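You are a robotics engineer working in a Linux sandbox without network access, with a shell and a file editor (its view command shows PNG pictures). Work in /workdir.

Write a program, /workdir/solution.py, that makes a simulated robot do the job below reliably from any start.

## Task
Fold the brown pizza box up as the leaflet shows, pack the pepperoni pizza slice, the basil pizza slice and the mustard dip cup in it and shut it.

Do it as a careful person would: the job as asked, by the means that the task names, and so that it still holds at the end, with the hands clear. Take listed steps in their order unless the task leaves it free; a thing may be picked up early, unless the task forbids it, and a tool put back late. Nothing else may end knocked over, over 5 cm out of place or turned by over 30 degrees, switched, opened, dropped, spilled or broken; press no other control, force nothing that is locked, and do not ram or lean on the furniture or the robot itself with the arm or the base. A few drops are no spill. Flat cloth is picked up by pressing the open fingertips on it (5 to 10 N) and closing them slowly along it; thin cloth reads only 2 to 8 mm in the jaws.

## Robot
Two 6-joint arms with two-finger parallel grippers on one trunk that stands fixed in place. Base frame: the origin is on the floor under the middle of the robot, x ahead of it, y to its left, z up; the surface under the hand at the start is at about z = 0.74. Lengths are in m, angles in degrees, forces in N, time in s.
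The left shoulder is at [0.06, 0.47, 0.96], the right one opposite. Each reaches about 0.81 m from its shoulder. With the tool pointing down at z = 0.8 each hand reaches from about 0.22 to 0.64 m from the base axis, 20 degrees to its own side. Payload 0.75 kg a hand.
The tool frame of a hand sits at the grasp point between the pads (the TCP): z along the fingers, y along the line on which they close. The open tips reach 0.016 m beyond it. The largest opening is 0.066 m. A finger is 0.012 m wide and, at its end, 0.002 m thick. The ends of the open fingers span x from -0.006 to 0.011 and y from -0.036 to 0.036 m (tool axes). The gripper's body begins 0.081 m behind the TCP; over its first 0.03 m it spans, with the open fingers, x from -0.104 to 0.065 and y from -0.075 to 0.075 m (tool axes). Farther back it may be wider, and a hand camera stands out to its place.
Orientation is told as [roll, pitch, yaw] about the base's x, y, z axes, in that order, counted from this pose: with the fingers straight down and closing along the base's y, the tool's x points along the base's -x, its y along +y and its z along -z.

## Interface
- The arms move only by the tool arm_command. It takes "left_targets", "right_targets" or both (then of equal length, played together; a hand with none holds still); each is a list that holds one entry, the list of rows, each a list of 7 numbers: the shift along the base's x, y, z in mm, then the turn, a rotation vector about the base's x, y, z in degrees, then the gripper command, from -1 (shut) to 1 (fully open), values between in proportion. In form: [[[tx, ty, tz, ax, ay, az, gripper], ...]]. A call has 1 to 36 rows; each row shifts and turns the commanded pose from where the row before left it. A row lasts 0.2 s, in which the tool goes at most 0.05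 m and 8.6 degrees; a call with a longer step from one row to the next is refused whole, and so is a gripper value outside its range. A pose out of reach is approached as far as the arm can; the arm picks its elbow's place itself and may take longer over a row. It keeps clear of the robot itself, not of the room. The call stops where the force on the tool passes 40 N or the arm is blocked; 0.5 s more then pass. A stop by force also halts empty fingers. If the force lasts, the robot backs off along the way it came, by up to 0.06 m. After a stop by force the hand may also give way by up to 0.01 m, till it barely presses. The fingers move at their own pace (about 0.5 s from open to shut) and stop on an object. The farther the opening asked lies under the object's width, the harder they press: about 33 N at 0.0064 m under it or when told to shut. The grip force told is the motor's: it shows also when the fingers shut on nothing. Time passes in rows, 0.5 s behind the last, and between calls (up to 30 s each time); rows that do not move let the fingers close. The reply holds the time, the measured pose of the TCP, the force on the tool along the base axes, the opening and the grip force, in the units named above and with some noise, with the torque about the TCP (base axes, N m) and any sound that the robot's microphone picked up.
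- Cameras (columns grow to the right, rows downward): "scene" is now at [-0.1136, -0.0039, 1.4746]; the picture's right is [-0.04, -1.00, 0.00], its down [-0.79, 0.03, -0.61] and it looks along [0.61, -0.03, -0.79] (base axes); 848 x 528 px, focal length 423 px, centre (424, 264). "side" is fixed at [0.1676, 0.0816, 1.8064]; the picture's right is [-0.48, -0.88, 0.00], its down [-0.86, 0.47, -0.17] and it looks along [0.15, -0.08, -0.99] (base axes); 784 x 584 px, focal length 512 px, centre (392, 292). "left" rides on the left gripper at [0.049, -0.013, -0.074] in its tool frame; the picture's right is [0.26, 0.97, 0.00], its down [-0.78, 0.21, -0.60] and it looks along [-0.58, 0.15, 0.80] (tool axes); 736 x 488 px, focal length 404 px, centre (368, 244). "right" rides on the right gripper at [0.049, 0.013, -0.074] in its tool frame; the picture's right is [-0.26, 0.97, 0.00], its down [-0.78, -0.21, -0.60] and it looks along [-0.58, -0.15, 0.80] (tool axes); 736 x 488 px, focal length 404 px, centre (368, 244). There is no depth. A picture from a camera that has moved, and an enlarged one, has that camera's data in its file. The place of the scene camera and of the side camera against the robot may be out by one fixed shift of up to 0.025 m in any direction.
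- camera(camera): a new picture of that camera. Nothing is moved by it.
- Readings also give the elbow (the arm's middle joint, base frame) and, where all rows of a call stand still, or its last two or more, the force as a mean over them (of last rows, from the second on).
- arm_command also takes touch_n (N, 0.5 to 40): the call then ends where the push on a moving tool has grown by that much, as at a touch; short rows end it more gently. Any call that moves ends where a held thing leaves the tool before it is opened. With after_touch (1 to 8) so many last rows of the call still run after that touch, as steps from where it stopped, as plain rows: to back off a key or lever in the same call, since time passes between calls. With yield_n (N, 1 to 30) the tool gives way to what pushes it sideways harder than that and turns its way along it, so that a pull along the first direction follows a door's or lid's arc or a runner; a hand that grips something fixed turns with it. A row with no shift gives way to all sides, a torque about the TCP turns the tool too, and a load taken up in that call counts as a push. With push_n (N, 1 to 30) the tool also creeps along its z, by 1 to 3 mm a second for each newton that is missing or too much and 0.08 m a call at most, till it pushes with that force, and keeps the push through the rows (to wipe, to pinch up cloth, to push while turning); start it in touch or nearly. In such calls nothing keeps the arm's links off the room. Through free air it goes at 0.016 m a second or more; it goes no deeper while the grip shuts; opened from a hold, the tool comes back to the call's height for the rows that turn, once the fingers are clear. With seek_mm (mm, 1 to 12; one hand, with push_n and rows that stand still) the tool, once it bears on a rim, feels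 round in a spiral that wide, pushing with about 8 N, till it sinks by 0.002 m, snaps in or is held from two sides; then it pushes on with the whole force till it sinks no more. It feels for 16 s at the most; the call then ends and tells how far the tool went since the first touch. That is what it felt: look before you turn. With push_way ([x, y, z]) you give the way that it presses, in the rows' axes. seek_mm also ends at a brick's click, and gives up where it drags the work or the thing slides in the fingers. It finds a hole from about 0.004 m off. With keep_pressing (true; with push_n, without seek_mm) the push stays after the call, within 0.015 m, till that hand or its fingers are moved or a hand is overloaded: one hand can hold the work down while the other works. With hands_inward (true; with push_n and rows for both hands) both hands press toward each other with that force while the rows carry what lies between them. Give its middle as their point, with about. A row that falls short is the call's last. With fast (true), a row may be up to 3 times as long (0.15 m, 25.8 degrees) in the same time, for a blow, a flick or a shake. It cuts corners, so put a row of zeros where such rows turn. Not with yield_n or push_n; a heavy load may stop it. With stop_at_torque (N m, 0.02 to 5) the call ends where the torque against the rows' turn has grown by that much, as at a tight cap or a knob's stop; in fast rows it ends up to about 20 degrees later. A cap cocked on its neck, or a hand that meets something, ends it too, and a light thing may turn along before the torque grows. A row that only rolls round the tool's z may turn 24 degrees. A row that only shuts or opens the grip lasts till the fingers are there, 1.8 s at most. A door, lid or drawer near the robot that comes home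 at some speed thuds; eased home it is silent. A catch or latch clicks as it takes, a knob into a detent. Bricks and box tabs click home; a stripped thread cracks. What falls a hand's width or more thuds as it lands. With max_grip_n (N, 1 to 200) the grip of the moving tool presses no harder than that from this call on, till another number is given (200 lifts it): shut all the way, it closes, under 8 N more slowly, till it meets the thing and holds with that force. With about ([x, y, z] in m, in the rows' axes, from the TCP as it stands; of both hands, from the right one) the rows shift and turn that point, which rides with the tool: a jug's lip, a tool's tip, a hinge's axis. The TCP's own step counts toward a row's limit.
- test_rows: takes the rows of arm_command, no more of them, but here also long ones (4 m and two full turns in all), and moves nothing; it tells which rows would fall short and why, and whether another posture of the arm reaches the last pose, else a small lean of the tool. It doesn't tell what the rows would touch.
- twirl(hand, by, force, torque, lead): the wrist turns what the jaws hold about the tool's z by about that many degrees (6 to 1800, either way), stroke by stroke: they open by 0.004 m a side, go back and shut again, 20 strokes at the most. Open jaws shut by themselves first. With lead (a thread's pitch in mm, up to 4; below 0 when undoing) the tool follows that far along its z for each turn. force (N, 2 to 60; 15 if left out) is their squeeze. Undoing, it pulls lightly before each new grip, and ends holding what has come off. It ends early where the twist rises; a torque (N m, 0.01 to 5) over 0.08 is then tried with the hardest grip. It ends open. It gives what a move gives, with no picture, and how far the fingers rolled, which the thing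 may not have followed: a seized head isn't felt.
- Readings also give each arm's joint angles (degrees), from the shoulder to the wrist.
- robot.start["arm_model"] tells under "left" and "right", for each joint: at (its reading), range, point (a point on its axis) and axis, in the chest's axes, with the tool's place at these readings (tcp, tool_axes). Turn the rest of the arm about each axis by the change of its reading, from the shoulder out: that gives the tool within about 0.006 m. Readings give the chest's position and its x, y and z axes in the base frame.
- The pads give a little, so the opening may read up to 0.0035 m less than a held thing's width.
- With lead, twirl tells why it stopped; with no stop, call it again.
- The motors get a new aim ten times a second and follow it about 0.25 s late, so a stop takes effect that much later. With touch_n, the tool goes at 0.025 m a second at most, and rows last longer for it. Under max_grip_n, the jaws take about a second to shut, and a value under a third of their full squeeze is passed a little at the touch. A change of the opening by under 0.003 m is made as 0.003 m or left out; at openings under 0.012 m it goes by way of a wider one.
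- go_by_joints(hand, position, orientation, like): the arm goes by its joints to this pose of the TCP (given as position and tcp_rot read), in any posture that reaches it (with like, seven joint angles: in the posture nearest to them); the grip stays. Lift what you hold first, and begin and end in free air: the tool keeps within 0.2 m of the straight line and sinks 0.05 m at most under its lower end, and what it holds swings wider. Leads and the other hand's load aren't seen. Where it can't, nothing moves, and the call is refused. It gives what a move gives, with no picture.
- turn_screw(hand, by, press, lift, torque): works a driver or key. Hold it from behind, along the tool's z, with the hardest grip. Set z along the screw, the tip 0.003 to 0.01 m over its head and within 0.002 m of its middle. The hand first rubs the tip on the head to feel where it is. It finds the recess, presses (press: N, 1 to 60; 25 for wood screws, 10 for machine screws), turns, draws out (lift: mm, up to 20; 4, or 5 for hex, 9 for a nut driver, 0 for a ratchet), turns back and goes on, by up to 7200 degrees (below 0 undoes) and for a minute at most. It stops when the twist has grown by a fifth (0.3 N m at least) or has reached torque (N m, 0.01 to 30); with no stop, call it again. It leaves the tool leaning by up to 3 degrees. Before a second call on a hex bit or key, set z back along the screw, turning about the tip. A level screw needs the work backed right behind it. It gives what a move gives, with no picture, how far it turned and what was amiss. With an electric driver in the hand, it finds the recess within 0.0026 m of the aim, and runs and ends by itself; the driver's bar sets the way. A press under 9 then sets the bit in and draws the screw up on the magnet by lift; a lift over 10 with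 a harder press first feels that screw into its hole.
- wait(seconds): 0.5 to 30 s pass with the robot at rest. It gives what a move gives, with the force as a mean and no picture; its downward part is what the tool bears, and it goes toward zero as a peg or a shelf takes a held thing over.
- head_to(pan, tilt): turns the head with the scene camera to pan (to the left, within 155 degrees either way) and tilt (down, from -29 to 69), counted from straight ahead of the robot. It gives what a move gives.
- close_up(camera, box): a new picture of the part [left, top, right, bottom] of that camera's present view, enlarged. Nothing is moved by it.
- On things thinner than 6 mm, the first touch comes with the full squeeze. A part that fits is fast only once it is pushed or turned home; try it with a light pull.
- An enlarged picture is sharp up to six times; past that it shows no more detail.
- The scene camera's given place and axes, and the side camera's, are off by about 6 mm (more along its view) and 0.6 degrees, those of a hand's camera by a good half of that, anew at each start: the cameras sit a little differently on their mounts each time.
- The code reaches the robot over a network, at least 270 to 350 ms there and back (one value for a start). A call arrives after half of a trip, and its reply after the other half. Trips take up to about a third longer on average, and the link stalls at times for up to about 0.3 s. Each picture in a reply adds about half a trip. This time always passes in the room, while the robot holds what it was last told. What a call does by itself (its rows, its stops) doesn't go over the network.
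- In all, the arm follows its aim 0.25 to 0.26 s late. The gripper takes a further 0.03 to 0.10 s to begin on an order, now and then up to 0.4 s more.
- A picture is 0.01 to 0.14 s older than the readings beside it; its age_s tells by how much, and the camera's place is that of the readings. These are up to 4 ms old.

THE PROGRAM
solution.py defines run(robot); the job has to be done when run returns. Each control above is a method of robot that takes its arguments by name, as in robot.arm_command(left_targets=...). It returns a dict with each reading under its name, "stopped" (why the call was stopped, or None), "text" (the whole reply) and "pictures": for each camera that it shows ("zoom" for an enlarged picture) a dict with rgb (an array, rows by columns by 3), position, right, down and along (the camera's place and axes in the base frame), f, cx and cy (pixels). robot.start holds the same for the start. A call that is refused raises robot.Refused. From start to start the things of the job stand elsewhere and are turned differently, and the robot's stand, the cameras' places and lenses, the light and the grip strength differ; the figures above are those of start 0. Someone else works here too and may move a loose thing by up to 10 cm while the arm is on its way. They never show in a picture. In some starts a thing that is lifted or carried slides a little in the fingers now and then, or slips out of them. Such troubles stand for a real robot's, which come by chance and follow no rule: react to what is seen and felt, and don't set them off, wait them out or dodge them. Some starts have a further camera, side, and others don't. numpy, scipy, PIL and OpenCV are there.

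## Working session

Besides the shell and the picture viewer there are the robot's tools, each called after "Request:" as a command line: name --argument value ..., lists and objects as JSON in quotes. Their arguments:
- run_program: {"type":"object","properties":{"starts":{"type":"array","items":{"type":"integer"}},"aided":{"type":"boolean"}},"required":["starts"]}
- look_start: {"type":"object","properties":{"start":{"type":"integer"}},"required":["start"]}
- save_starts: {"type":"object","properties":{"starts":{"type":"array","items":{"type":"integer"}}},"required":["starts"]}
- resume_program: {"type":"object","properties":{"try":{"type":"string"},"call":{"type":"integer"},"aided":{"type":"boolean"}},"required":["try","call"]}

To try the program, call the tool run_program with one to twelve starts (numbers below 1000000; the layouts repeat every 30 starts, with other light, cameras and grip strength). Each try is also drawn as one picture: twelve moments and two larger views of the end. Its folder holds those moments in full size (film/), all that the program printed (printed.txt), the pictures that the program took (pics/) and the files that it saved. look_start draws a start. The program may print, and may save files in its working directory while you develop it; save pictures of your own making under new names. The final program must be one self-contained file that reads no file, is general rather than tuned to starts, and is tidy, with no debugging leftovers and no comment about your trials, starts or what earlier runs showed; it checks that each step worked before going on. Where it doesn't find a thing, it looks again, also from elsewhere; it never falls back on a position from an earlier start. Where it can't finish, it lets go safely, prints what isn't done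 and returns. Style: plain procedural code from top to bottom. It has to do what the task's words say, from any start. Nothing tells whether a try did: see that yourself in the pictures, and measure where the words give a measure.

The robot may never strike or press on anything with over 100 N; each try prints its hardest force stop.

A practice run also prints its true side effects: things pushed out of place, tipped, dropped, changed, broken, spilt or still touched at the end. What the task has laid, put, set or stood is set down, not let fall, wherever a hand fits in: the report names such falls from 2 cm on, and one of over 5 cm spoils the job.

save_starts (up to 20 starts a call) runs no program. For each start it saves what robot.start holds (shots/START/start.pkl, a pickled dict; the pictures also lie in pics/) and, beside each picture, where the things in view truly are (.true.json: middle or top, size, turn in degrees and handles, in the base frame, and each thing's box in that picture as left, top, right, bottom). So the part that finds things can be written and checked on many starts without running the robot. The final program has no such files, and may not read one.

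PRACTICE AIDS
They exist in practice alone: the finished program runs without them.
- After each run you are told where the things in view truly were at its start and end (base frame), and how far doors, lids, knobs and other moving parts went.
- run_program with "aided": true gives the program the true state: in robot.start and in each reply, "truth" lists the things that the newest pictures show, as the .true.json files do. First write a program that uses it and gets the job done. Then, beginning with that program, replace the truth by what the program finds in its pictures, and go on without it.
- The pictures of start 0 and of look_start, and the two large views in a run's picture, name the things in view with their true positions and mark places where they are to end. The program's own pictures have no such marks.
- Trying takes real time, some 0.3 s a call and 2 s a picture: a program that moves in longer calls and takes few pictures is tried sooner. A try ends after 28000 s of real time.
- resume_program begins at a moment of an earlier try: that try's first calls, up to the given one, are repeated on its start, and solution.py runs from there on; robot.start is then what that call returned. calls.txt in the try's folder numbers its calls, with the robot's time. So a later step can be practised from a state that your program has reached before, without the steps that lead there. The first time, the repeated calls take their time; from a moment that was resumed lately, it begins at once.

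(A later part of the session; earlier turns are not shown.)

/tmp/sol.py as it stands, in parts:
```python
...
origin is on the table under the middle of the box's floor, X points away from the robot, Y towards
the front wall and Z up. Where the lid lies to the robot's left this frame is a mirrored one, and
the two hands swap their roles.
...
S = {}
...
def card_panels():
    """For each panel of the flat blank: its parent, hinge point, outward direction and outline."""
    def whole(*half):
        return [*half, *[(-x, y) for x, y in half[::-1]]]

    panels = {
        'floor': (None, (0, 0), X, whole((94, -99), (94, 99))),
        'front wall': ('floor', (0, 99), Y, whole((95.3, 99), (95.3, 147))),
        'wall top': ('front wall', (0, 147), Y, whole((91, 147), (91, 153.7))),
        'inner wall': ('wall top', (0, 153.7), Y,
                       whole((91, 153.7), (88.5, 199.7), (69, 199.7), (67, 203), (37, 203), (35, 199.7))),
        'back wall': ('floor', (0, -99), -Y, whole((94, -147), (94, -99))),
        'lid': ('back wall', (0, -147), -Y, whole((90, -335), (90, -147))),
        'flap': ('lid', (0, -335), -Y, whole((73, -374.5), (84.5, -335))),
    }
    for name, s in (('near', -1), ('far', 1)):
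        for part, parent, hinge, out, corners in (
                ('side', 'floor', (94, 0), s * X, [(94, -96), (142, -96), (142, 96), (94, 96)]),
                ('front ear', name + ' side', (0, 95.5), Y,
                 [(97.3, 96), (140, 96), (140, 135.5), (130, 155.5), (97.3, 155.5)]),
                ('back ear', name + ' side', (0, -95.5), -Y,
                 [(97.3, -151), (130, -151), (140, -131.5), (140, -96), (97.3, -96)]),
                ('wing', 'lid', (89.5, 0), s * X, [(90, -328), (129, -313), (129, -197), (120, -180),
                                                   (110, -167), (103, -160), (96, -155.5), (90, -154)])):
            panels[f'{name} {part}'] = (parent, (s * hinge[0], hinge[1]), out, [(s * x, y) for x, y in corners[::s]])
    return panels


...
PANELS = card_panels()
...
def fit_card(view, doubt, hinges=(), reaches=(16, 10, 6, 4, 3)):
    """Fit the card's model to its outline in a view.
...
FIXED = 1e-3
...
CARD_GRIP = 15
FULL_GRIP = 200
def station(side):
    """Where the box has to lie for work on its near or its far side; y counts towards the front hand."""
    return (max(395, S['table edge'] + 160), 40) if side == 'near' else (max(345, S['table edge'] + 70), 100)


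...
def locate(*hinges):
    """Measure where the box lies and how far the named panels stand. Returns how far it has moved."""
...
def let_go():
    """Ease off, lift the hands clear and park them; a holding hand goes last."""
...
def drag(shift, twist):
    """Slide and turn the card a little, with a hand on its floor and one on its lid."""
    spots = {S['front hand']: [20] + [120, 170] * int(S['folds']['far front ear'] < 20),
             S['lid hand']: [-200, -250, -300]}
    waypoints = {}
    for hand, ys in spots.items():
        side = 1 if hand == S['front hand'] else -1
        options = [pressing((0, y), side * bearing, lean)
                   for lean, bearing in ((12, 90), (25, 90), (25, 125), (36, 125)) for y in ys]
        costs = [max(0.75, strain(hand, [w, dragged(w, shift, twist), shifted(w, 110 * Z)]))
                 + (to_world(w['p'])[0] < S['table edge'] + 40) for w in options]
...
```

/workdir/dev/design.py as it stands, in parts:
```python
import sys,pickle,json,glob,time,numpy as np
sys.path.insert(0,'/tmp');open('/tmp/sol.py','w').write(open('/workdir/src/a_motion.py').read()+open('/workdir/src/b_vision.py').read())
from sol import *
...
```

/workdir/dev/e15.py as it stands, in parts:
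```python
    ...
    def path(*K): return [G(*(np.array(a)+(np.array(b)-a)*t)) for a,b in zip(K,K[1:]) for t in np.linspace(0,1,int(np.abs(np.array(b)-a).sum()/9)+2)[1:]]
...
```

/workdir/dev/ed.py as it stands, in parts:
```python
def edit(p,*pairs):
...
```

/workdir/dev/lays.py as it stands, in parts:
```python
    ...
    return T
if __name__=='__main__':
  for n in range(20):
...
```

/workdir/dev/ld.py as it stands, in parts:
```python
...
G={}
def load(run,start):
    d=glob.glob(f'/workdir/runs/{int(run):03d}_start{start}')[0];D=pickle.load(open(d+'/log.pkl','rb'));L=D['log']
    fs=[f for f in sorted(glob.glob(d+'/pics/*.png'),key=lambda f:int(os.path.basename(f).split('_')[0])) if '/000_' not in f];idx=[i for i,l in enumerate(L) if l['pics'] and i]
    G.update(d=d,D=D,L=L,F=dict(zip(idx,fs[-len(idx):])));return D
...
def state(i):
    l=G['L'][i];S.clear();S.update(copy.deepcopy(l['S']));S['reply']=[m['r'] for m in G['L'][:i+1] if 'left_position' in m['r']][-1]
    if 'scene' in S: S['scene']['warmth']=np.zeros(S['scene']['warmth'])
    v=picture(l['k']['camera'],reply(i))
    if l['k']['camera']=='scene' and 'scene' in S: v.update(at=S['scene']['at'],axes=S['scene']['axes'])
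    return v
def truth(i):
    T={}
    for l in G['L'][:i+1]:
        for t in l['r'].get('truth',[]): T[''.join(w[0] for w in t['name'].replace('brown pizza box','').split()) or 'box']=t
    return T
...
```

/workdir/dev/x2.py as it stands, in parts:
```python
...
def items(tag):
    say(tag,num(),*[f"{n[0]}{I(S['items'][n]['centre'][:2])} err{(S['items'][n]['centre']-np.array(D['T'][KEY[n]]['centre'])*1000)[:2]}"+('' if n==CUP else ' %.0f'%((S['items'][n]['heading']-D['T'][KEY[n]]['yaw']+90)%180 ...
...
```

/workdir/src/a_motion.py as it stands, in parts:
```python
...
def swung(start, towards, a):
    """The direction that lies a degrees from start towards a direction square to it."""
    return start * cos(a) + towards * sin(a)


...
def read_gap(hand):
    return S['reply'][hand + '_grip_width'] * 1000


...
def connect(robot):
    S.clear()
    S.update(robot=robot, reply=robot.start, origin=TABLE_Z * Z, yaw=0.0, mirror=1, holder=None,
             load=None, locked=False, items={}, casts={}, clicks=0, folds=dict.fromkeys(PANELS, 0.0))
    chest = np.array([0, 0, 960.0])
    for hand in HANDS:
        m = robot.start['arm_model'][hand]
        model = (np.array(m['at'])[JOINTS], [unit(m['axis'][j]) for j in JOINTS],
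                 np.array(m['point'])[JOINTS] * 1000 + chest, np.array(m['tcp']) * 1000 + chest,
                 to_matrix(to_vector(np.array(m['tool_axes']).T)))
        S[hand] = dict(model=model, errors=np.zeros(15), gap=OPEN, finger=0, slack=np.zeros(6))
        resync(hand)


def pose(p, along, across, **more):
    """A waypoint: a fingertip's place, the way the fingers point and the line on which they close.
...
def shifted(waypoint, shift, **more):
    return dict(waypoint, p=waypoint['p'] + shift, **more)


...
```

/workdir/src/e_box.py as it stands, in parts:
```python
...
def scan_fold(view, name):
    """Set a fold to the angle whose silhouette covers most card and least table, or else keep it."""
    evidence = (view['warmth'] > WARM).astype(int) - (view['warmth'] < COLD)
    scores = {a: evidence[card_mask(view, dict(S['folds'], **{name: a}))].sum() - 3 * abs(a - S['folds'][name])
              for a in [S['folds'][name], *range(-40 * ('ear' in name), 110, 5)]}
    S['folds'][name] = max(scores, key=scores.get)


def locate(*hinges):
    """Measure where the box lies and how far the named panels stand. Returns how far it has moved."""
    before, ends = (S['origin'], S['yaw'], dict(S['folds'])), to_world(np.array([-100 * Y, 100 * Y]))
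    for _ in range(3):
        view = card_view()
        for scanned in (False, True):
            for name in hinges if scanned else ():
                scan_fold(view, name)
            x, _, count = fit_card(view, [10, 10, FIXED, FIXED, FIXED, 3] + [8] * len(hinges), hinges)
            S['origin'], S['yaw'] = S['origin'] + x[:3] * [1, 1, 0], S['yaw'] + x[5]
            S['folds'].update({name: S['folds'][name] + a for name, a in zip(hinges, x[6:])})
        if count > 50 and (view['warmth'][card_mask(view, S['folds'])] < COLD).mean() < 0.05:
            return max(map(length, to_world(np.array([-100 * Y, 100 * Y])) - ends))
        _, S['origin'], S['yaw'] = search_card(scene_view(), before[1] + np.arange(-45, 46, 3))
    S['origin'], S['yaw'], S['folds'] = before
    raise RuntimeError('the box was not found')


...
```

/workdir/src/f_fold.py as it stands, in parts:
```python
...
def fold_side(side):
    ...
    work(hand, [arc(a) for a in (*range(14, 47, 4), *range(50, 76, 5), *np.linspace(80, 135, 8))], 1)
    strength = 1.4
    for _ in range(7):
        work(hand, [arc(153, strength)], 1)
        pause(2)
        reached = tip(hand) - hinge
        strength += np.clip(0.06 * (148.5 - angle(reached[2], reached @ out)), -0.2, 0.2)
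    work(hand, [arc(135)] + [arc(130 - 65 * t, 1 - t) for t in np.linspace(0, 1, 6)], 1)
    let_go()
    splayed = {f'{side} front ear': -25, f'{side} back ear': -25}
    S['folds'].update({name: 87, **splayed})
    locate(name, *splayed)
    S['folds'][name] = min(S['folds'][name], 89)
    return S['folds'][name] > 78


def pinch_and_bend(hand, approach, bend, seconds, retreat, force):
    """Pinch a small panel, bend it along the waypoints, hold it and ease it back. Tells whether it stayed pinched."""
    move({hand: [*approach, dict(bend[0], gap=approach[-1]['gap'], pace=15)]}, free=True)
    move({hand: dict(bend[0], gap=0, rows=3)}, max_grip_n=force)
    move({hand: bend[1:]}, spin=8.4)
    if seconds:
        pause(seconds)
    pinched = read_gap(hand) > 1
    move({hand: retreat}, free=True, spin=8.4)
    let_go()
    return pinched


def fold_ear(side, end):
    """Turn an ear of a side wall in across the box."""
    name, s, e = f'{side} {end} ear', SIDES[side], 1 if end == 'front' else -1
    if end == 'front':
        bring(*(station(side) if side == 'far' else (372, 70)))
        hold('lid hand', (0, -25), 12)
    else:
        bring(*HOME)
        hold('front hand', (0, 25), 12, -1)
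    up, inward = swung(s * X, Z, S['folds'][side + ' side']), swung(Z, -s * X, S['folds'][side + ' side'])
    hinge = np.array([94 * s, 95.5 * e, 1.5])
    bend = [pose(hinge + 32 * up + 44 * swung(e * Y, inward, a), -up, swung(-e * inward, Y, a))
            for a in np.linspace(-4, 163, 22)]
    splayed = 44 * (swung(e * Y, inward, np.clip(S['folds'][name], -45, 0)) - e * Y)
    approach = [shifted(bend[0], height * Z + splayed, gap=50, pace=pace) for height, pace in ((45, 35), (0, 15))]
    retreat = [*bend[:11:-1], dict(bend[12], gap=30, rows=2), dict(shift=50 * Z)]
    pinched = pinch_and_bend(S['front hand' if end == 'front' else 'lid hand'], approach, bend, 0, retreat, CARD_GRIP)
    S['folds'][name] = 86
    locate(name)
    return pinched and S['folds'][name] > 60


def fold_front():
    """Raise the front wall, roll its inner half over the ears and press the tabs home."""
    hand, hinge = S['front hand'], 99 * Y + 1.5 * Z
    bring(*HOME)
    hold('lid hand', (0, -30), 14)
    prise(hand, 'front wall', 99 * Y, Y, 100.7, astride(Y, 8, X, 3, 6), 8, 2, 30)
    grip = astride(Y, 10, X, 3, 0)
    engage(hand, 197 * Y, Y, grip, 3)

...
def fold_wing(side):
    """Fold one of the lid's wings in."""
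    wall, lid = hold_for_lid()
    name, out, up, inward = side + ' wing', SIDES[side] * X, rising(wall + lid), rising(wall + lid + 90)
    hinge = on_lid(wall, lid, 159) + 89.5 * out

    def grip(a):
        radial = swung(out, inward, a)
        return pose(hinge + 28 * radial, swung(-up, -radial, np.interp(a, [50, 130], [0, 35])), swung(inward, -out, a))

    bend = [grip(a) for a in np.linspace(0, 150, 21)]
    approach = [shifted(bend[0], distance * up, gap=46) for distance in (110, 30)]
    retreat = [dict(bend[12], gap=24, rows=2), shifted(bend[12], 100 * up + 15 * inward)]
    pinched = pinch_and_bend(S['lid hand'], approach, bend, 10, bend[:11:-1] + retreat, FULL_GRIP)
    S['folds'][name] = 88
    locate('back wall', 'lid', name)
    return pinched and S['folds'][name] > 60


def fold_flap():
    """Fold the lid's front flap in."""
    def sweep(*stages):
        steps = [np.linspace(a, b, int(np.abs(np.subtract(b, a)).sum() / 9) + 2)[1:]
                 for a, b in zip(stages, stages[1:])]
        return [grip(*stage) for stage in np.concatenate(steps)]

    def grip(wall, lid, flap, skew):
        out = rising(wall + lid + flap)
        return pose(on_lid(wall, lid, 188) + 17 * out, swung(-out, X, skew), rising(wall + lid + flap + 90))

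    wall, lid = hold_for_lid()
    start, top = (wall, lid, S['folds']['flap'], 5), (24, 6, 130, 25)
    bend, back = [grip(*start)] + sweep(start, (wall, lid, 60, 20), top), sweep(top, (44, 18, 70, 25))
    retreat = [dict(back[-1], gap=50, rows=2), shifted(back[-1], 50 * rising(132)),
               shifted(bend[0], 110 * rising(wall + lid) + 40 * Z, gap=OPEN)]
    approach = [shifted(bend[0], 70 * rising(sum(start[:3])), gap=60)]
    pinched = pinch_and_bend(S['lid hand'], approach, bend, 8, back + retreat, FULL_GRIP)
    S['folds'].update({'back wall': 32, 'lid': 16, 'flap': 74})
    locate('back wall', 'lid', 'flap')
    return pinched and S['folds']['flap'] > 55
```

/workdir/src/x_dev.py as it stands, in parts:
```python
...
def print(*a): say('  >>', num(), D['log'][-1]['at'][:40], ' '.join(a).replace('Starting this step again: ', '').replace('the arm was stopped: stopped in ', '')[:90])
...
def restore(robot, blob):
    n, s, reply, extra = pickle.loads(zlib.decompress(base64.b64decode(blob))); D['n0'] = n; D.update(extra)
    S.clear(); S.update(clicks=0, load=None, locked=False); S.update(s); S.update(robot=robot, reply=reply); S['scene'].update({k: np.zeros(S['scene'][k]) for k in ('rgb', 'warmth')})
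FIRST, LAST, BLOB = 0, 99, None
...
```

View /tmp/m.png

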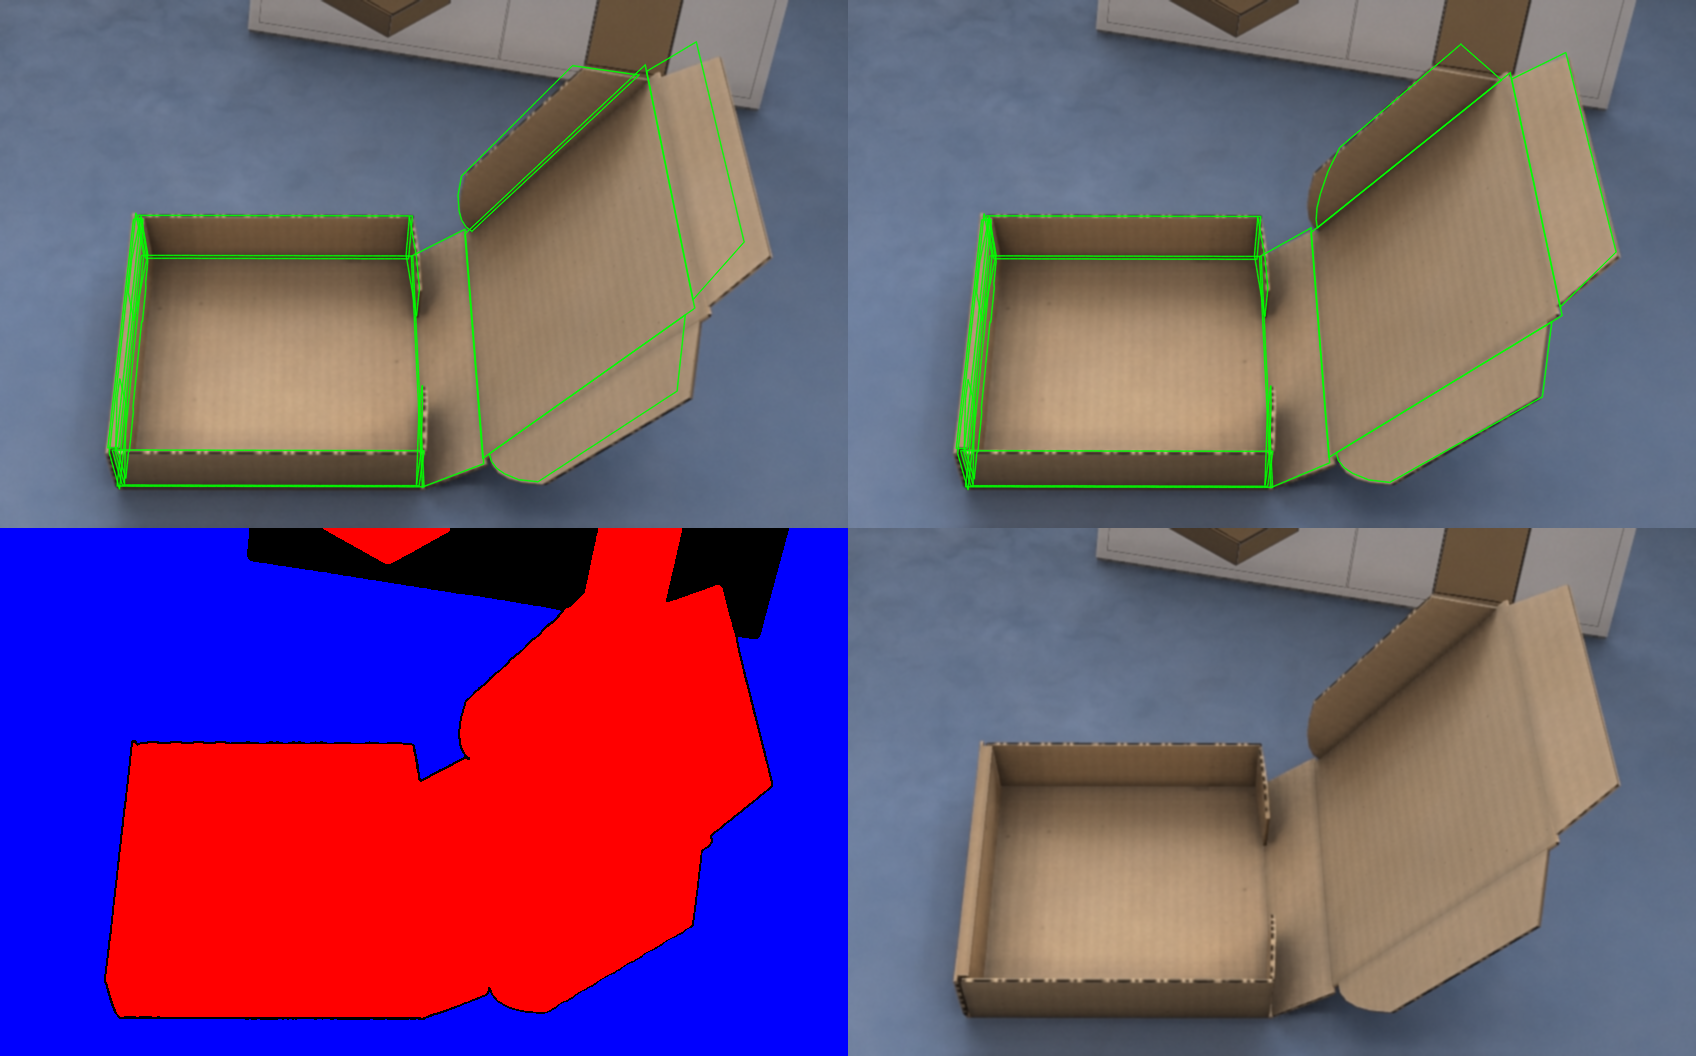

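```bash
cd /workdir && cat > dev/lv.py <<'E'
# verdict check of locate on folded and unfolded panels
import sys;sys.path.insert(0,'dev')
from ld import *
from multiprocessing import Pool
import re
def code(n,m):
    lr=lambda s:{'near':'r','far':'l'}[s] if m==1 else {'near':'l','far':'r'}[s]
    w=n.split()
    if w[0] in('near','far'): return lr(w[0])+{'side':'s','front':'fe','back':'be','wing':'lw'}[w[1]]
    return {'front wall':'fw','back wall':'bw','lid':'l','flap':'lf'}[n]
CASES={2:('near side',{'near side':87,'near front ear':-25,'near back ear':-25}),3:('far side',{'far side':87,'far front ear':-25,'far back ear':-25}),
 4:('far front ear',{'far front ear':86}),5:('near front ear',{'near front ear':86}),6:('far back ear',{'far back ear':86}),7:('near back ear',{'near back ear':86}),
 9:('back wall',{'back wall':41,'lid':17}),10:('far wing',{'back wall':None,'lid':None,'far wing':88}),11:('near wing',{'back wall':None,'lid':None,'near wing':88}),
 12:('flap',{'back wall':32,'lid':16,'flap':74})}
def job(rs):
    D=load(*rs);L=G['L'];out=[]
    for step,(name,pri) in CASES.items():
        if step not in D['ck']: continue
        a=D['ck'][step][0];b=D['ck'][step+1][0] if step+1 in D['ck'] else len(L)-1
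        ids=[i for i in range(a+1,b+1) if L[i]['pics'] and 'locate' in L[i]['at']]
        pre=[i for i in ids if 'bring' in L[i]['at']];post=[i for i in ids if re.match(r'scene_view:\d+<card_view:\d+<locate:\d+<fold_',L[i]['at'])]
        for kind,i in [('pre',i) for i in pre[-1:]]+[('post',i) for i in (post[-1:] if step==9 else post)]:
            v=state(i);sol.card_view=lambda:v;sol.scene_view=lambda:v
            S['folds'].update({k:x for k,x in pri.items() if x is not None})
            try: sol.locate(*pri)
            except Exception as e: out.append((rs,step,kind,name,'EXC',str(e)));continue
            T=truth(i);fresh=[''.join(w[0] for w in t['name'].replace('brown pizza box','').split()) for t in L[i]['r'].get('truth',[])]
            err={}
            for n in pri:
                c=code(n,S['mirror']);tv=T[c]['now'] if c in T and (c in fresh or kind=='pre') else np.nan
                err[n]=(round(float(S['folds'][n])),tv)
            out.append((rs,step,kind,name,i,err))
    return out
if __name__=='__main__':
    R=[(int(d.split('/')[-1][:3]),int(d.split('start')[1])) for r in sys.argv[1:] for d in glob.glob(f'runs/{int(r):03d}_start*') if os.path.exists(d+'/log.pkl')]
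    res=sum(Pool(6).map(job,R),[]);bad=0
    for rs,step,kind,name,i,err in res:
        if i=='EXC': print(rs,step,kind,name,i,err);bad+=1;continue
        s,t=err[name]
        thr={'side':78,'wall':25,'flap':55}.get(name.split()[-1],60)
        wrong=(s>thr)!=(kind=='post')
        off=[n for n,(s,t) in err.items() if abs(s-t)>(8 if n in('back wall','lid') else 15)]
        if wrong or (off and kind=='post'): print(rs,step,kind,i,'WRONG' if wrong else 'off',{n:(s,round(t) if t==t else None) for n,(s,t) in err.items()});bad+=wrong
    print(len(res),'cases',bad,'bad')
E
nproc; time python dev/lv.py 69 70 72 74 2>&1 | cut -c1-170 | tail -70
```

```text
2
(74, 64) 10 post 337 WRONG {'back wall': (44, None), 'lid': (11, 16), 'far wing': (19, 87)}
377 cases 1 bad
real	0m40.133s
user	1m15.198s
sys	0m0.709s
```

```bash
cd /workdir && cat > /tmp/ed1.py <<'E'
import sys;sys.path.insert(0,'dev')
from ed import edit
edit('e_box.py',
('''def locate(*hinges):
''','''def fit_box(view, hinges):
    """Fit the box's place and the named folds to a view. Returns how many edge points agree, and the fit."""
    x, _, count = fit_card(view, [10, 10, FIXED, FIXED, FIXED, 3] + [8] * len(hinges), hinges)
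    S['origin'], S['yaw'] = S['origin'] + x[:3] * [1, 1, 0], S['yaw'] + x[5]
    S['folds'].update({name: S['folds'][name] + a for name, a in zip(hinges, x[6:])})
    return count, S['origin'], S['yaw'], dict(S['folds'])


def locate(*hinges):
'''),
('''        for scanned in (False, True):
            for name in hinges if scanned else ():
                scan_fold(view, name)
            x, _, count = fit_card(view, [10, 10, FIXED, FIXED, FIXED, 3] + [8] * len(hinges), hinges)
            S['origin'], S['yaw'] = S['origin'] + x[:3] * [1, 1, 0], S['yaw'] + x[5]
            S['folds'].update({name: S['folds'][name] + a for name, a in zip(hinges, x[6:])})
''','''        expected = fit_box(view, hinges)
        for name in hinges:
            scan_fold(view, name)
        scanned = fit_box(view, hinges)
        count, S['origin'], S['yaw'], S['folds'] = scanned if scanned[0] > expected[0] - 10 else expected
'''))
E
cat dev/ed.py; python /tmp/ed1.py; python dev/lv.py 69 70 72 74 2>&1 | cut -c1-170 | tail -30; ls -d runs/0[56]*/ | tr '\n' ' '
```

```text
def edit(p,*pairs):
    p='/workdir/src/'+p;s=open(p).read()
    for a,b in pairs:
        if isinstance(a,tuple):
            i=s.index(a[0]);j=s.index(a[1],i) if a[1] else len(s);s=s[:i]+b+s[j:]
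        else:
            assert a in s,a;s=s.replace(a,b)
    open(p,'w').write(s)
377 cases 0 bad
runs/050_start0/ runs/051_start0/ runs/052_start0/ runs/053_start0/ runs/053_start10/ runs/053_start3/ runs/053_start8/ runs/054_start1/ runs/054_start10/ runs/054_start13/ runs/054_start5/ runs/054_start7/ runs/054_start8/ runs/055_start0/ runs/055_start1/ runs/055_start11/ runs/055_start18/ runs/055_start3/ runs/055_start7/ runs/056_start0/ runs/056_start11/ runs/056_start3/ runs/057_start3/ runs/058_start3/ runs/059_start3/ runs/060_start3/ runs/061_start3/ runs/062_start3/ runs/063_start1/ runs/063_start13/ runs/063_start18/ runs/063_start3/ runs/063_start6/ runs/063_start7/ runs/064_start7/ runs/065_start7/ runs/066_start7/ runs/067_start7/ runs/068_start0/ runs/068_start2/ runs/068_start4/ runs/068_start5/ runs/068_start7/ runs/068_start8/ runs/069_start10/ runs/069_start12/ runs/069_start14/ runs/069_start5/ runs/069_start7/ runs/069_start9/ 
```

```bash
cd /workdir && cat > /tmp/b.py <<'E'
import sys;sys.path.insert(0,'dev')
import lv
from ld import *
from multiprocessing import Pool
orig=sol.fit_box;C=[]
def fb(v,h):
    r=orig(v,h);C.append(r[0]);return r
sol.fit_box=fb
def job(rs):
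    C.clear();o=lv.job(rs);assert len(C)==2*len(o)
    return [(x[1],x[2],C[2*k],C[2*k+1]) for k,x in enumerate(o)]
R=[(int(d.split('/')[-1][:3]),int(d.split('start')[1])) for r in (63,68,69,70,72,74) for d in glob.glob(f'runs/{r:03d}_start*')]
def sj(rs):
    try: return job(rs)
    except Exception as e: return []
res=sum(Pool(2).map(sj,R),[])
for st in sorted({r[0] for r in res}):
    for k in ('pre','post'):
        d=np.array([r[3]-r[2] for r in res if r[:2]==(st,k)]);e=np.array([r[2] for r in res if r[:2]==(st,k)])
        if len(d): print(st,k,len(d),'diff',d.min(),int(np.median(d)),d.max(),'count',e.min(),e.max())
E
python /tmp/b.py
```

```text
2 pre 30 diff 52 54 59 count 187 198
2 post 30 diff -1 0 1 count 277 286
3 pre 30 diff 11 14 18 count 131 257
3 post 30 diff -1 0 0 count 172 303
4 pre 30 diff 10 13 26 count 115 285
4 post 30 diff 0 0 1 count 156 291
5 pre 30 diff 1 10 13 count 235 282
5 post 30 diff 0 0 0 count 246 295
6 pre 30 diff 1 20 22 count 207 275
6 post 36 diff -1 0 15 count 209 280
7 pre 28 diff 2 11 15 count 227 267
7 post 28 diff 0 0 0 count 236 275
9 pre 28 diff 57 73 121 count 141 206
9 post 28 diff -1 0 5 count 207 276
10 pre 28 diff -2 20 27 count 183 266
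10 post 29 diff -39 0 3 count 183 230
11 pre 27 diff 9 14 18 count 159 228
11 post 27 diff -2 1 5 count 200 260
12 pre 27 diff 15 36 53 count 213 269
12 post 27 diff -2 0 2 count 267 334
```

```bash
cd /workdir && cat > /tmp/ed2.py <<'E'
import sys;sys.path.insert(0,'dev')
from ed import edit
edit('a_motion.py',
("""             load=None, locked=False, items={}, casts={}, clicks=0, folds=dict.fromkeys(PANELS, 0.0))
""","""             load=None, locked=False, items={}, casts={}, clicks=0, bent=set(), folds=dict.fromkeys(PANELS, 0.0))
"""))
edit('f_fold.py',
('''def pinch_and_bend(hand, approach, bend, seconds, retreat, force):
    """Pinch a small panel, bend it along the waypoints, hold it and ease it back. Tells whether it stayed pinched."""
''','''def pinch_and_bend(hand, name, approach, bend, seconds, retreat, force):
    """Pinch a small panel, bend it along the waypoints, hold it and ease it back; note if it stayed pinched."""
'''),
('''    pinched = read_gap(hand) > 1
''','''    if read_gap(hand) > 1:
        S['bent'].add(name)
'''),
('''    let_go()
    return pinched
''','''    let_go()
'''),
(('''    hinge = np.array([94 * s, 95.5 * e, 1.5])''','''def fold_front'''),
'''    hand, hinge = S['front hand' if end == 'front' else 'lid hand'], np.array([94 * s, 95.5 * e, 1.5])

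    def grip(a):
        return pose(hinge + 32 * up + 44 * swung(e * Y, inward, a), -up, swung(-e * inward, Y, a))

    bend = [grip(a) for a in np.linspace(max(-4, S['folds'][name]), 163, 22)]
    back = [grip(a) for a in np.linspace(163, 91.5, 10)]
    splayed = 44 * (swung(e * Y, inward, np.clip(S['folds'][name], -45, 0)) - e * Y)
    approach = [shifted(bend[0], height * Z + splayed, gap=50, pace=pace) for height, pace in ((45, 35), (0, 15))]
    retreat = [dict(back[-1], gap=30, rows=2), dict(shift=50 * Z)]
    pinch_and_bend(hand, name, approach, bend, 0, back + retreat, CARD_GRIP)
    S['folds'][name] = 86
    locate(name)
    return name in S['bent'] and S['folds'][name] > 60


'''),
(('''    bend = [grip(a) for a in np.linspace(0, 150, 21)]''','''def fold_flap'''),
'''    bend = [grip(a) for a in np.linspace(max(0, S['folds'][name]), 150, 21)]
    back = [grip(a) for a in np.linspace(150, 90, 9)]
    approach = [shifted(bend[0], distance * up, gap=46) for distance in (110, 30)]
    retreat = [dict(back[-1], gap=24, rows=2), shifted(back[-1], 100 * up + 15 * inward)]
    pinch_and_bend(S['lid hand'], name, approach, bend, 10, back + retreat, FULL_GRIP)
    S['folds'][name] = 88
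    locate('back wall', 'lid', name)
    return name in S['bent'] and S['folds'][name] > 60


'''),
("""    pinched = pinch_and_bend(S['lid hand'], approach, bend, 8, back + retreat, FULL_GRIP)""",
 """    pinch_and_bend(S['lid hand'], 'flap', approach, bend, 8, back + retreat, FULL_GRIP)"""),
("""    return pinched and S['folds']['flap'] > 55""","""    return 'flap' in S['bent'] and S['folds']['flap'] > 55"""))
edit('x_dev.py',("S.update(clicks=0, load=None, locked=False)","S.update(clicks=0, load=None, locked=False, bent=set())"))
E
python /tmp/ed2.py; cat > /tmp/short.py <<'E'
TRIES=3
_pb=pinch_and_bend;_seen=set()
def pinch_and_bend(hand,name,approach,bend,seconds,retreat,force):
    if name in _seen: return _pb(hand,name,approach,bend,seconds,retreat,force)
    _seen.add(name)
    k={'far front ear':9,'near front ear':14,'far back ear':22,'near back ear':11,'far wing':12,'near wing':21,'flap':9}[name]
    b=bend[:k];out=dict(shift=-70*b[-1]['axes'][:,2]) if k<20 else None
    _pb(hand,name,approach,b,0,[*b[:-4:-1],dict(b[-3],gap=40,rows=3),out] if out else retreat,force);S['bent'].discard(name)
E
./mkr 74 64 4 99 /tmp/short.py; awk 'length>120' src/[a-w]*.py
```

```text
try 074_start64 call 189
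```

Request:
resume_program --try "074_start64" --call 189 --aided true

```text
start 64: the program ran to its end; ended at 605 s after 67 calls; force stops 0; side effects: none; picture: runs/075_start64/film.png
truly, at the start (base frame, m): brown pizza box middle [0.427, 0.038, 0.741], turned 173.0 degrees; pepperoni pizza slice middle [0.607, 0.314, 0.75], turned -76.0 degrees; brown pizza box inside top [0.427, 0.037, 0.743], turned 173.0 degrees; basil pizza slice middle [0.484, 0.37, 0.75], turned 163.0 degrees; mustard dip cup middle [0.521, -0.404, 0.754], turned 120.0 degrees; brown pizza box right back ear middle [0.295, -0.069, 0.741], turned to 0.0 degrees (shut 90.0, open 0.0); brown pizza box back wall middle [0.412, -0.084, 0.741], turned to -0.0 degrees (shut 90.0, open 0.0); brown pizza box right lid wing middle [0.29, -0.191, 0.741], turned to 0.0 degrees (shut 90.0, open 0.0); brown pizza box lid middle [0.398, -0.201, 0.741], turned to 0.0 degrees (shut 90.0, open 0.0); brown pizza box inner wall middle [0.448, 0.215, 0.741], turned to 0.0 degrees (shut 90.0, open 0.0); brown pizza box right side middle [0.31, 0.053, 0.741], turned to 0.0 degrees (shut 90.0, open 0.0); brown pizza box wall top middle [0.445, 0.188, 0.741], turned to -0.0 degrees (shut 90.0, open 0.0); brown pizza box front wall middle [0.442, 0.161, 0.741], turned to -0.0 degrees (shut 90.0, open 0.0); brown pizza box left back ear middle [0.529, -0.098, 0.741], turned to 0.0 degrees (shut 90.0, open 0.0); brown pizza box left lid wing middle [0.505, -0.218, 0.741], turned to 0.0 degrees (shut 90.0, open 0.0); brown pizza box right front ear middle [0.325, 0.177, 0.741], turned to -0.0 degrees (shut 90.0, open 0.0)
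truly, at the end (base frame, m): brown pizza box middle [0.374, 0.071, 0.742], turned -179.0 degrees; pepperoni pizza slice middle [0.345, 0.458, 0.75], turned -76.0 degrees; brown pizza box inside top [0.374, 0.069, 0.743], turned -179.0 degrees; basil pizza slice middle [0.484, 0.37, 0.75], turned 163.0 degrees; mustard dip cup middle [0.525, 0.476, 0.754], turned 117.0 degrees; brown pizza box lid flap middle [0.378, -0.284, 0.742], turned to 0.0 degrees (shut 90.0, open 0.0); brown pizza box inner wall middle [0.371, 0.248, 0.742], turned to 0.0 degrees (shut 90.0, open 0.0); brown pizza box wall top middle [0.372, 0.221, 0.742], turned to 0.3 degrees (shut 90.0, open 0.0); brown pizza box right front ear middle [0.296, 0.187, 0.767], turned to 41.9 degrees (shut 90.0, open 0.0); brown pizza box front wall middle [0.372, 0.194, 0.742], turned to 0.0 degrees (shut 90.0, open 0.0); brown pizza box left front ear middle [0.438, 0.169, 0.767], turned to 85.6 degrees (shut 90.0, open 0.0); brown pizza box lid middle [0.377, -0.171, 0.741], turned to 0.0 degrees (shut 90.0, open 0.0); brown pizza box right lid wing middle [0.268, -0.175, 0.742], turned to 0.1 degrees (shut 90.0, open 0.0); brown pizza box left lid wing middle [0.485, -0.172, 0.742], turned to 0.1 degrees (shut 90.0, open 0.0)
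truly, parts that move: brown pizza box right back ear turns from 90 (shut) to 0 (open) degrees: 0 at the start, -49.5 to 0 on the way, -26.2 at the end; brown pizza box back wall turns from 90 (shut) to 0 (open) degrees: -0 at the start, -0 to -0 on the way, 0 at the end; brown pizza box right lid wing turns from 90 (shut) to 0 (open) degrees: 0 at the start, 0 to 0.1 on the way, 0.1 at the end; brown pizza box lid turns from 90 (shut) to 0 (open) degrees: 0 at the start, 0 to 0 on the way, 0 at the end; brown pizza box inner wall turns from 90 (shut) to 0 (open) degrees: 0 at the start, 0 to 0 on the way, 0 at the end; brown pizza box right side turns from 90 (shut) to 0 (open) degrees: 0 at the start, 0 to 151.9 on the way, 86.4 at the end; brown pizza box wall top turns from 90 (shut) to 0 (open) degrees: -0 at the start, -0 to 0.3 on the way, 0.3 at the end; brown pizza box front wall turns from 90 (shut) to 0 (open) degrees: -0 at the start, -0 to 0.1 on the way, 0 at the end
```

```bash
cd /workdir && ./o | cut -c1-200
```

```text
== 075_start64
4 far front ear FAIL #201 443s (339 102 3) err(0 -0) -0.5 | seen ffe=23 | true lfe=23 ls=88
4 far front ear ok #213 478s (338 102 3) err(0 -1) -0.5 | seen ffe=85 | true lfe=86
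5 near front ear FAIL #232 534s (371 71 1) err(0 -1) -0.4 | seen nfe=86 | true rfe=50
5 near front ear FAIL #244 569s (371 71 1) err(0 -1) -0.4 | seen | true rs=86 rfe=45
5 near front ear FAIL #256 604s (370 70 1) err(-0 -1) -0.3 | seen | true rfe=42
END #256 604.3
```

```bash
cd /workdir && cat > /tmp/ed3.py <<'E'
import sys;sys.path.insert(0,'dev')
from ed import edit
edit('f_fold.py',
('''def fold_ear(side, end):
''','''def stands(name, expected, *parents):
    """Whether a panel was bent and is seen to stay so. One that escaped the pinch is sought part of the way up."""
    S['folds'][name] = expected if name in S['bent'] else min(expected, max(0, S['folds'][name]) + 40)
    locate(*parents, name)
    return name in S['bent'] and S['folds'][name] > 0.72 * expected


def fold_ear(side, end):
'''),
('''    S['folds'][name] = 86
    locate(name)
    return name in S['bent'] and S['folds'][name] > 60
''','''    return stands(name, 86)
'''),
('''    S['folds'][name] = 88
    locate('back wall', 'lid', name)
    return name in S['bent'] and S['folds'][name] > 60
''','''    return stands(name, 88, 'back wall', 'lid')
'''),
('''    S['folds'].update({'back wall': 32, 'lid': 16, 'flap': 74})
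    locate('back wall', 'lid', 'flap')
    return 'flap' in S['bent'] and S['folds']['flap'] > 55
''','''    S['folds'].update({'back wall': 32, 'lid': 16})
    return stands('flap', 74, 'back wall', 'lid')
'''))
E
python /tmp/ed3.py; ./mkr 74 64 4 99 /tmp/short.py; awk 'length>120' src/[a-w]*.py
```

```text
try 074_start64 call 189
```

Request:
resume_program --try "074_start64" --call 189 --aided true

```text
start 64: the program ran to its end; ended at 844 s after 164 calls; force stops 1, the hardest at 40 N; side effects: none; picture: runs/076_start64/film.png
truly, at the start (base frame, m): brown pizza box middle [0.427, 0.038, 0.741], turned 173.0 degrees; pepperoni pizza slice middle [0.607, 0.314, 0.75], turned -76.0 degrees; brown pizza box inside top [0.427, 0.037, 0.743], turned 173.0 degrees; basil pizza slice middle [0.484, 0.37, 0.75], turned 163.0 degrees; mustard dip cup middle [0.521, -0.404, 0.754], turned 120.0 degrees; brown pizza box right back ear middle [0.295, -0.069, 0.741], turned to 0.0 degrees (shut 90.0, open 0.0); brown pizza box back wall middle [0.412, -0.084, 0.741], turned to -0.0 degrees (shut 90.0, open 0.0); brown pizza box right lid wing middle [0.29, -0.191, 0.741], turned to 0.0 degrees (shut 90.0, open 0.0); brown pizza box lid middle [0.398, -0.201, 0.741], turned to 0.0 degrees (shut 90.0, open 0.0); brown pizza box inner wall middle [0.448, 0.215, 0.741], turned to 0.0 degrees (shut 90.0, open 0.0); brown pizza box right side middle [0.31, 0.053, 0.741], turned to 0.0 degrees (shut 90.0, open 0.0); brown pizza box wall top middle [0.445, 0.188, 0.741], turned to -0.0 degrees (shut 90.0, open 0.0); brown pizza box front wall middle [0.442, 0.161, 0.741], turned to -0.0 degrees (shut 90.0, open 0.0); brown pizza box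 left back ear middle [0.529, -0.098, 0.741], turned to 0.0 degrees (shut 90.0, open 0.0); brown pizza box left lid wing middle [0.505, -0.218, 0.741], turned to 0.0 degrees (shut 90.0, open 0.0); brown pizza box right front ear middle [0.325, 0.177, 0.741], turned to -0.0 degrees (shut 90.0, open 0.0)
truly, at the end (base frame, m): brown pizza box middle [0.378, 0.016, 0.742], turned 179.0 degrees; pepperoni pizza slice middle [0.345, 0.458, 0.75], turned -76.0 degrees; brown pizza box inside top [0.378, 0.015, 0.743], turned 179.0 degrees; basil pizza slice middle [0.484, 0.37, 0.75], turned 163.0 degrees; mustard dip cup middle [0.525, 0.476, 0.754], turned 117.0 degrees; brown pizza box lid flap middle [0.371, -0.338, 0.742], turned to 0.0 degrees (shut 90.0, open 0.0); brown pizza box lid middle [0.373, -0.225, 0.741], turned to 0.0 degrees (shut 90.0, open 0.0); brown pizza box right lid wing middle [0.265, -0.226, 0.742], turned to 0.1 degrees (shut 90.0, open 0.0); brown pizza box left lid wing middle [0.481, -0.23, 0.742], turned to 0.1 degrees (shut 90.0, open 0.0); brown pizza box wall top middle [0.38, 0.112, 0.79], turned to 79.9 degrees (shut 90.0, open 0.0)
truly, parts that move: brown pizza box right back ear turns from 90 (shut) to 0 (open) degrees: 0 at the start, -26.3 to 160.7 on the way, 86.9 at the end; brown pizza box back wall turns from 90 (shut) to 0 (open) degrees: -0 at the start, -0 to -0 on the way, -0 at the end; brown pizza box right lid wing turns from 90 (shut) to 0 (open) degrees: 0 at the start, 0 to 0.1 on the way, 0.1 at the end; brown pizza box lid turns from 90 (shut) to 0 (open) degrees: 0 at the start, 0 to 0 on the way, 0 at the end; brown pizza box inner wall turns from 90 (shut) to 0 (open) degrees: 0 at the start, -1.5 to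 106.4 on the way, 99.1 at the end; brown pizza box right side turns from 90 (shut) to 0 (open) degrees: 0 at the start, 0 to 91.8 on the way, 90 at the end; brown pizza box wall top turns from 90 (shut) to 0 (open) degrees: -0 at the start, -0 to 98.3 on the way, 79.9 at the end; brown pizza box front wall turns from 90 (shut) to 0 (open) degrees: -0 at the start, -0 to 90.5 on the way, 89.5 at the end
```

```bash
cd /workdir && ./o | cut -c1-200
```

```text
== 076_start64
4 far front ear FAIL #201 442s (339 102 3) err(1 -1) 0.4 | seen ffe=23 | true lfe=24 ls=87
4 far front ear ok #213 478s (339 102 3) err(0 -1) -0.5 | seen ffe=87 | true lfe=87 ls=88
5 near front ear FAIL #232 535s (371 71 1) err(-0 -1) -0.2 | seen nfe=40 | true rs=89 rfe=50
5 near front ear ok #244 571s (371 71 1) err(0 -1) -0.2 | seen nfe=86 | true rfe=86
6 far back ear FAIL #263 628s (373 18 0) err(0 -0) -0.2 | seen fbe=85 | true lbe=86
6 far back ear ok #275 664s (373 18 0) err(0 -0) -0.3 | seen fbe=90 | true lbe=91
7 near back ear FAIL #287 699s (373 18 0) err(0 -1) -0.2 | seen nbe=40 | true rbe=37
7 near back ear ok #299 735s (373 18 0) err(0 -0) -0.2 | seen nbe=86 | true rbe=87 rs=91
  >> #337 fold_front:1210<try_to:966<run:1515<<mod row 2 (right hand): the force on the tool passed its limit at 40 N (the readings are from 
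8 fold and lock the  FAIL #339 831s (373 18 -0) err(-1 2) 0.6 | seen fw=7 | true iw=99 wt=80 fw=90 rfe=90 lfe=90 ls=90
  >> #345 scene_view:508<locate:908<bring:1039<fol the box was not found.
8 fold and lock the  FAIL #346 837s (373 18 -0) err(-1 2) 0.6 | seen | true 
  >> #352 scene_view:508<locate:908<bring:1039<fol the box was not found.
8 fold and lock the  FAIL #353 843s (373 18 -0) err(-1 2) 0.6 | seen | true 
END #353 843.4
```

```bash
cd /workdir && sed -n 1205,1214p solution.py | cut -c1-130; cat dev/tr.py; python - <<'E'
import pickle,numpy as np
np.set_printoptions(suppress=True,precision=1,linewidth=200)
D=pickle.load(open('runs/076_start64/log.pkl','rb'));L=D['log'];n0=D['n0']
for i in range(300-n0,341-n0):
    l=L[i];r=l['r']
    if 'left_ft_force' in r: print(i+n0,l['at'][:28].ljust(28),'L',np.array(r['left_position'])*1000,np.array(r['left_ft_force']),'%.1f'%(r['left_grip_width']*1000),'R',np.array(r['right_position'])*1000,np.array(r['right_ft_force']),r['stopped'] or '')
E
```

```text
        for push in (2, 4, 6, 8, 10):
            work(hand, [between((72, 12), (101, 12), (-1, -push))], 4)
            height = tip(hand)[2]
            if height < 13:
                break
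        work(hand, [pinching(lean, height) for lean in (0, 0, 0, 8, 16, 8, 0, -8, 0)], 3)
        work(hand, [pinching(0, height, 30)], 3)
        if S['clicks'] >= 2:
            break
    # Press the wall's top down.
# tr.py RUN START i0 i1 [keys]: trace of calls with tips and true angles
import sys;sys.path.insert(0,'/workdir/dev')
from ld import *
run,n,a,b=map(int,sys.argv[1:5]);D=load(run,n);L=G['L'];n0=D['n0'];keys=sys.argv[5].split(',') if len(sys.argv)>5 else []
I=lambda v:'('+' '.join('%.0f'%x for x in v)+')'
for i in range(a-n0,min(b-n0+1,len(L))):
    l=L[i];j=min([k for k in G['F'] if k>i] or [max(G['F'])]) if i in G['F'] else max([k for k in G['F'] if k<i] or [min(G['F'])]);jj=min([k for k in G['F'] if k>j] or [j]) if i not in G['F'] else j
    S.clear();S.update(copy.deepcopy(L[jj]['S']));o=[]
    if 'left_position' in l['r']:
        S['reply']=l['r']
        for h in HANDS:
            f,q,F=l['tips'][h];S[h]['finger']=f;t=tip(h)
            if t[2]<235 or abs(t[1])<350:
                p,A=true_pose(h,q);o.append(f"{h[0]}{I(t)} lag{I(t-to_box(p+A@tip_offset(f,read_gap(h))))} F{I(np.array(l['r'][h+'_ft_force'])@box_axes(S['yaw']))} g{read_gap(h):.0f}")
    T={''.join(w[0] for w in t['name'].replace('brown pizza box','').split()) or 'box':t for t in l['r'].get('truth',[])}
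    print(i+n0,l['at'].split('<')[0 if l['name'] in('arm_command','wait') else 2][:20],os.path.basename(G['F'].get(i,''))[:3],*o,*['%s=%.0f'%(k,T[k]['now']) for k in keys if k in T])
301 press:932<hold:940<fold_fron L [ 350.   501.7 1002.8] [-2.   0.6 -0.7] 66.0 R [381.2 -24.5 789.9] [0.  0.1 0.8] 
303 press:934<hold:940<fold_fron L [ 350.2  501.9 1003. ] [-1.5  0.5  0. ] 66.0 R [386.1 -20.6 763.8] [ 0.2  0.1 16.1] 
305 engage:1065<prise:1081<fold_ L [373.5 188.1 771. ] [ 1.  -0.6  0.8] 66.0 R [386.1 -20.5 763.8] [-1.6 -1.5 16.6] 
306 engage:1066<prise:1081<fold_ L [377.5 186.5 761.1] [-2.5  2.   9.4] 66.0 R [386.2 -20.5 763.8] [ 0.2  0.6 15.8] 
307 engage:1068<prise:1081<fold_ L [377.6 182.6 761. ] [-3.5 12.   4.5] 66.0 R [386.2 -20.5 763.8] [ 0.  -6.5 20. ] 
308 prise:1083<fold_front:1171<t L [377.9 164.6 812.7] [ 1.3  6.5 -0.2] 66.0 R [386.3 -20.6 763.8] [ 0.2 -4.8 19.9] 
309 prise:1084<fold_front:1171<t L [377.7 189.  800.9] [ 2.6 -2.1 -1.4] 66.0 R [386.2 -20.6 763.7] [-1.4 -1.9 21.1] 
311 engage:1065<prise:1081<fold_ L [377.3 189.1 770. ] [ 0.  -0.3  0.8] 66.0 R [386.2 -20.5 763.7] [-1.9 -2.8 20.4] 
312 engage:1066<prise:1081<fold_ L [375.8 188.5 761. ] [-1.5  2.3 13.2] 66.0 R [386.3 -20.5 763.7] [-0.4 -1.2 18.8] 
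313 engage:1068<prise:1081<fold_ L [376.7 182.5 761.1] [-2.6 11.2  6.3] 66.0 R [386.3 -20.5 763.8] [ 0.1 -6.  18.2] 
314 prise:1083<fold_front:1171<t L [376.3 162.8 813.5] [ 1.8  5.4 -0.7] 66.0 R [386.4 -20.6 763.8] [-1.5 -6.2 21.9] 
315 prise:1084<fold_front:1171<t L [374.9 189.6 800. ] [ 2.4 -2.4 -1.8] 66.0 R [386.3 -20.6 763.8] [ 0.7 -0.9 19.8] 
317 engage:1065<prise:1081<fold_ L [376.3 188.5 768.6] [0.7 0.3 0.3] 66.0 R [386.3 -20.6 763.8] [-0.2 -0.9 21.2] 
318 engage:1066<prise:1081<fold_ L [378.2 186.  761.2] [-1.   3.1  9.5] 66.0 R [386.4 -20.6 763.8] [ 0.4 -0.5 20. ] 
319 engage:1068<prise:1081<fold_ L [377.4 181.3 761.3] [-0.1 10.1  2.6] 66.0 R [386.3 -20.6 763.8] [-0.5 -6.4 21.6] 
320 prise:1083<fold_front:1171<t L [376.9 158.3 813.9] [ 2.6  3.7 -2.1] 66.0 R [386.4 -20.7 763.8] [-0.2 -6.1 20.9] 
321 prise:1084<fold_front:1171<t L [375.8 186.9 801.8] [ 2.4 -2.4 -1.4] 66.0 R [386.4 -20.7 763.8] [-1.7 -1.2 18. ] 
323 engage:1065<fold_front:1173< L [377.4 184.9 770.9] [0.3 0.1 1.8] 66.0 R [386.4 -20.7 763.8] [-1.7 -1.8 18.3] 
324 engage:1066<fold_front:1173< L [382.1 184.5 762.3] [-3.4  2.3  9.4] 66.0 R [386.5 -20.7 763.7] [-0.5  0.2 17. ] 
325 engage:1068<fold_front:1173< L [380.3 178.  762.4] [-2.8  4.8  4.4] 66.0 R [386.4 -20.7 763.8] [-0.2 -3.9 20. ] 
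326 fold_front:1194<try_to:966<r L [380.7  99.1 848.4] [-2.   3.8  2.2] 32.2 R [386.3 -20.6 763.8] [-1.7 -3.2 20.9] 
327 fold_front:1195<try_to:966<r L [380.1 169.5 814.1] [ 3.1 -3.4 -1.5] 66.0 R [386.4 -20.6 763.8] [-0.5 -2.9 20.4] 
328 fold_front:1197<try_to:966<r L [376.8 247.  791.2] [0.4 0.1 1.9] 56.8 R [386.4 -20.6 763.7] [-1.4 -1.5 20.6] 
329 fold_front:1198<try_to:966<r L [377.8 149.7 825.1] [-2.4  4.   0.5] 56.8 R [386.4 -20.6 763.8] [ 0.  -1.3 20.1] 
330 fold_front:1200<try_to:966<r L [381.3 100.5 786.9] [-2.7  5.9  9.7] 33.1 R [386.4 -20.6 763.7] [ 0.5  0.2 19.9] 
331 fold_front:1206<try_to:966<r L [383.1  97.4 774.3] [-2.5  5.9  8.4] 27.6 R [386.4 -20.6 763.7] [-1.2 -1.  20. ] 
332 fold_front:1206<try_to:966<r L [383.3  98.9 771.7] [-2.1  4.3 15.4] 23.9 R [386.7 -20.8 763.6] [-0.2 -2.6 16.6] 
333 fold_front:1206<try_to:966<r L [380.7  97.5 767.6] [-0.3  1.5  5. ] 27.4 R [386.5 -20.7 763.6] [-1.2 -2.  19.7] 
334 fold_front:1210<try_to:966<r L [380.2 107.1 767.3] [ 2.5 -1.8  1.6] 8.3 R [386.4 -20.6 763.6] [ 0.1 -0.1 19.4] 
335 fold_front:1211<try_to:966<r L [379.  107.2 766.1] [ 3.2 -2.9 -1.3] 30.1 R [386.4 -20.6 763.6] [ 0.9 -1.1 20. ] 
336 fold_front:1206<try_to:966<r L [376.8  97.8 766.1] [-3.6  5.2  1. ] 27.6 R [386.4 -20.7 763.5] [-1.3 -3.4 19.2] 
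337 fold_front:1210<try_to:966<r L [381.4 104.6 765.5] [0.2 1.8 2.9] 9.2 R [387.7 -21.5 764.4] [ 0.2 -1.2  2. ] stopped in row 2 (right hand): the force on the tool passed its limit at 40 N (the readings are from after the stop); the commanded pose is now the measured one
338 let_go:958<free_hands:977<tr L [ 342.5  496.  1003.9] [ 1.4 -0.5 -1.7] 66.0 R [387.8 -21.2 764.5] [-0.2  0.4  1.3] 
339 let_go:958<free_hands:977<tr L [ 342.8  496.2 1005.6] [ 1.9  0.1 -1. ] 66.0 R [ 343.9 -494.7 1001.8] [-0.9  0.2 -1.3] 
```

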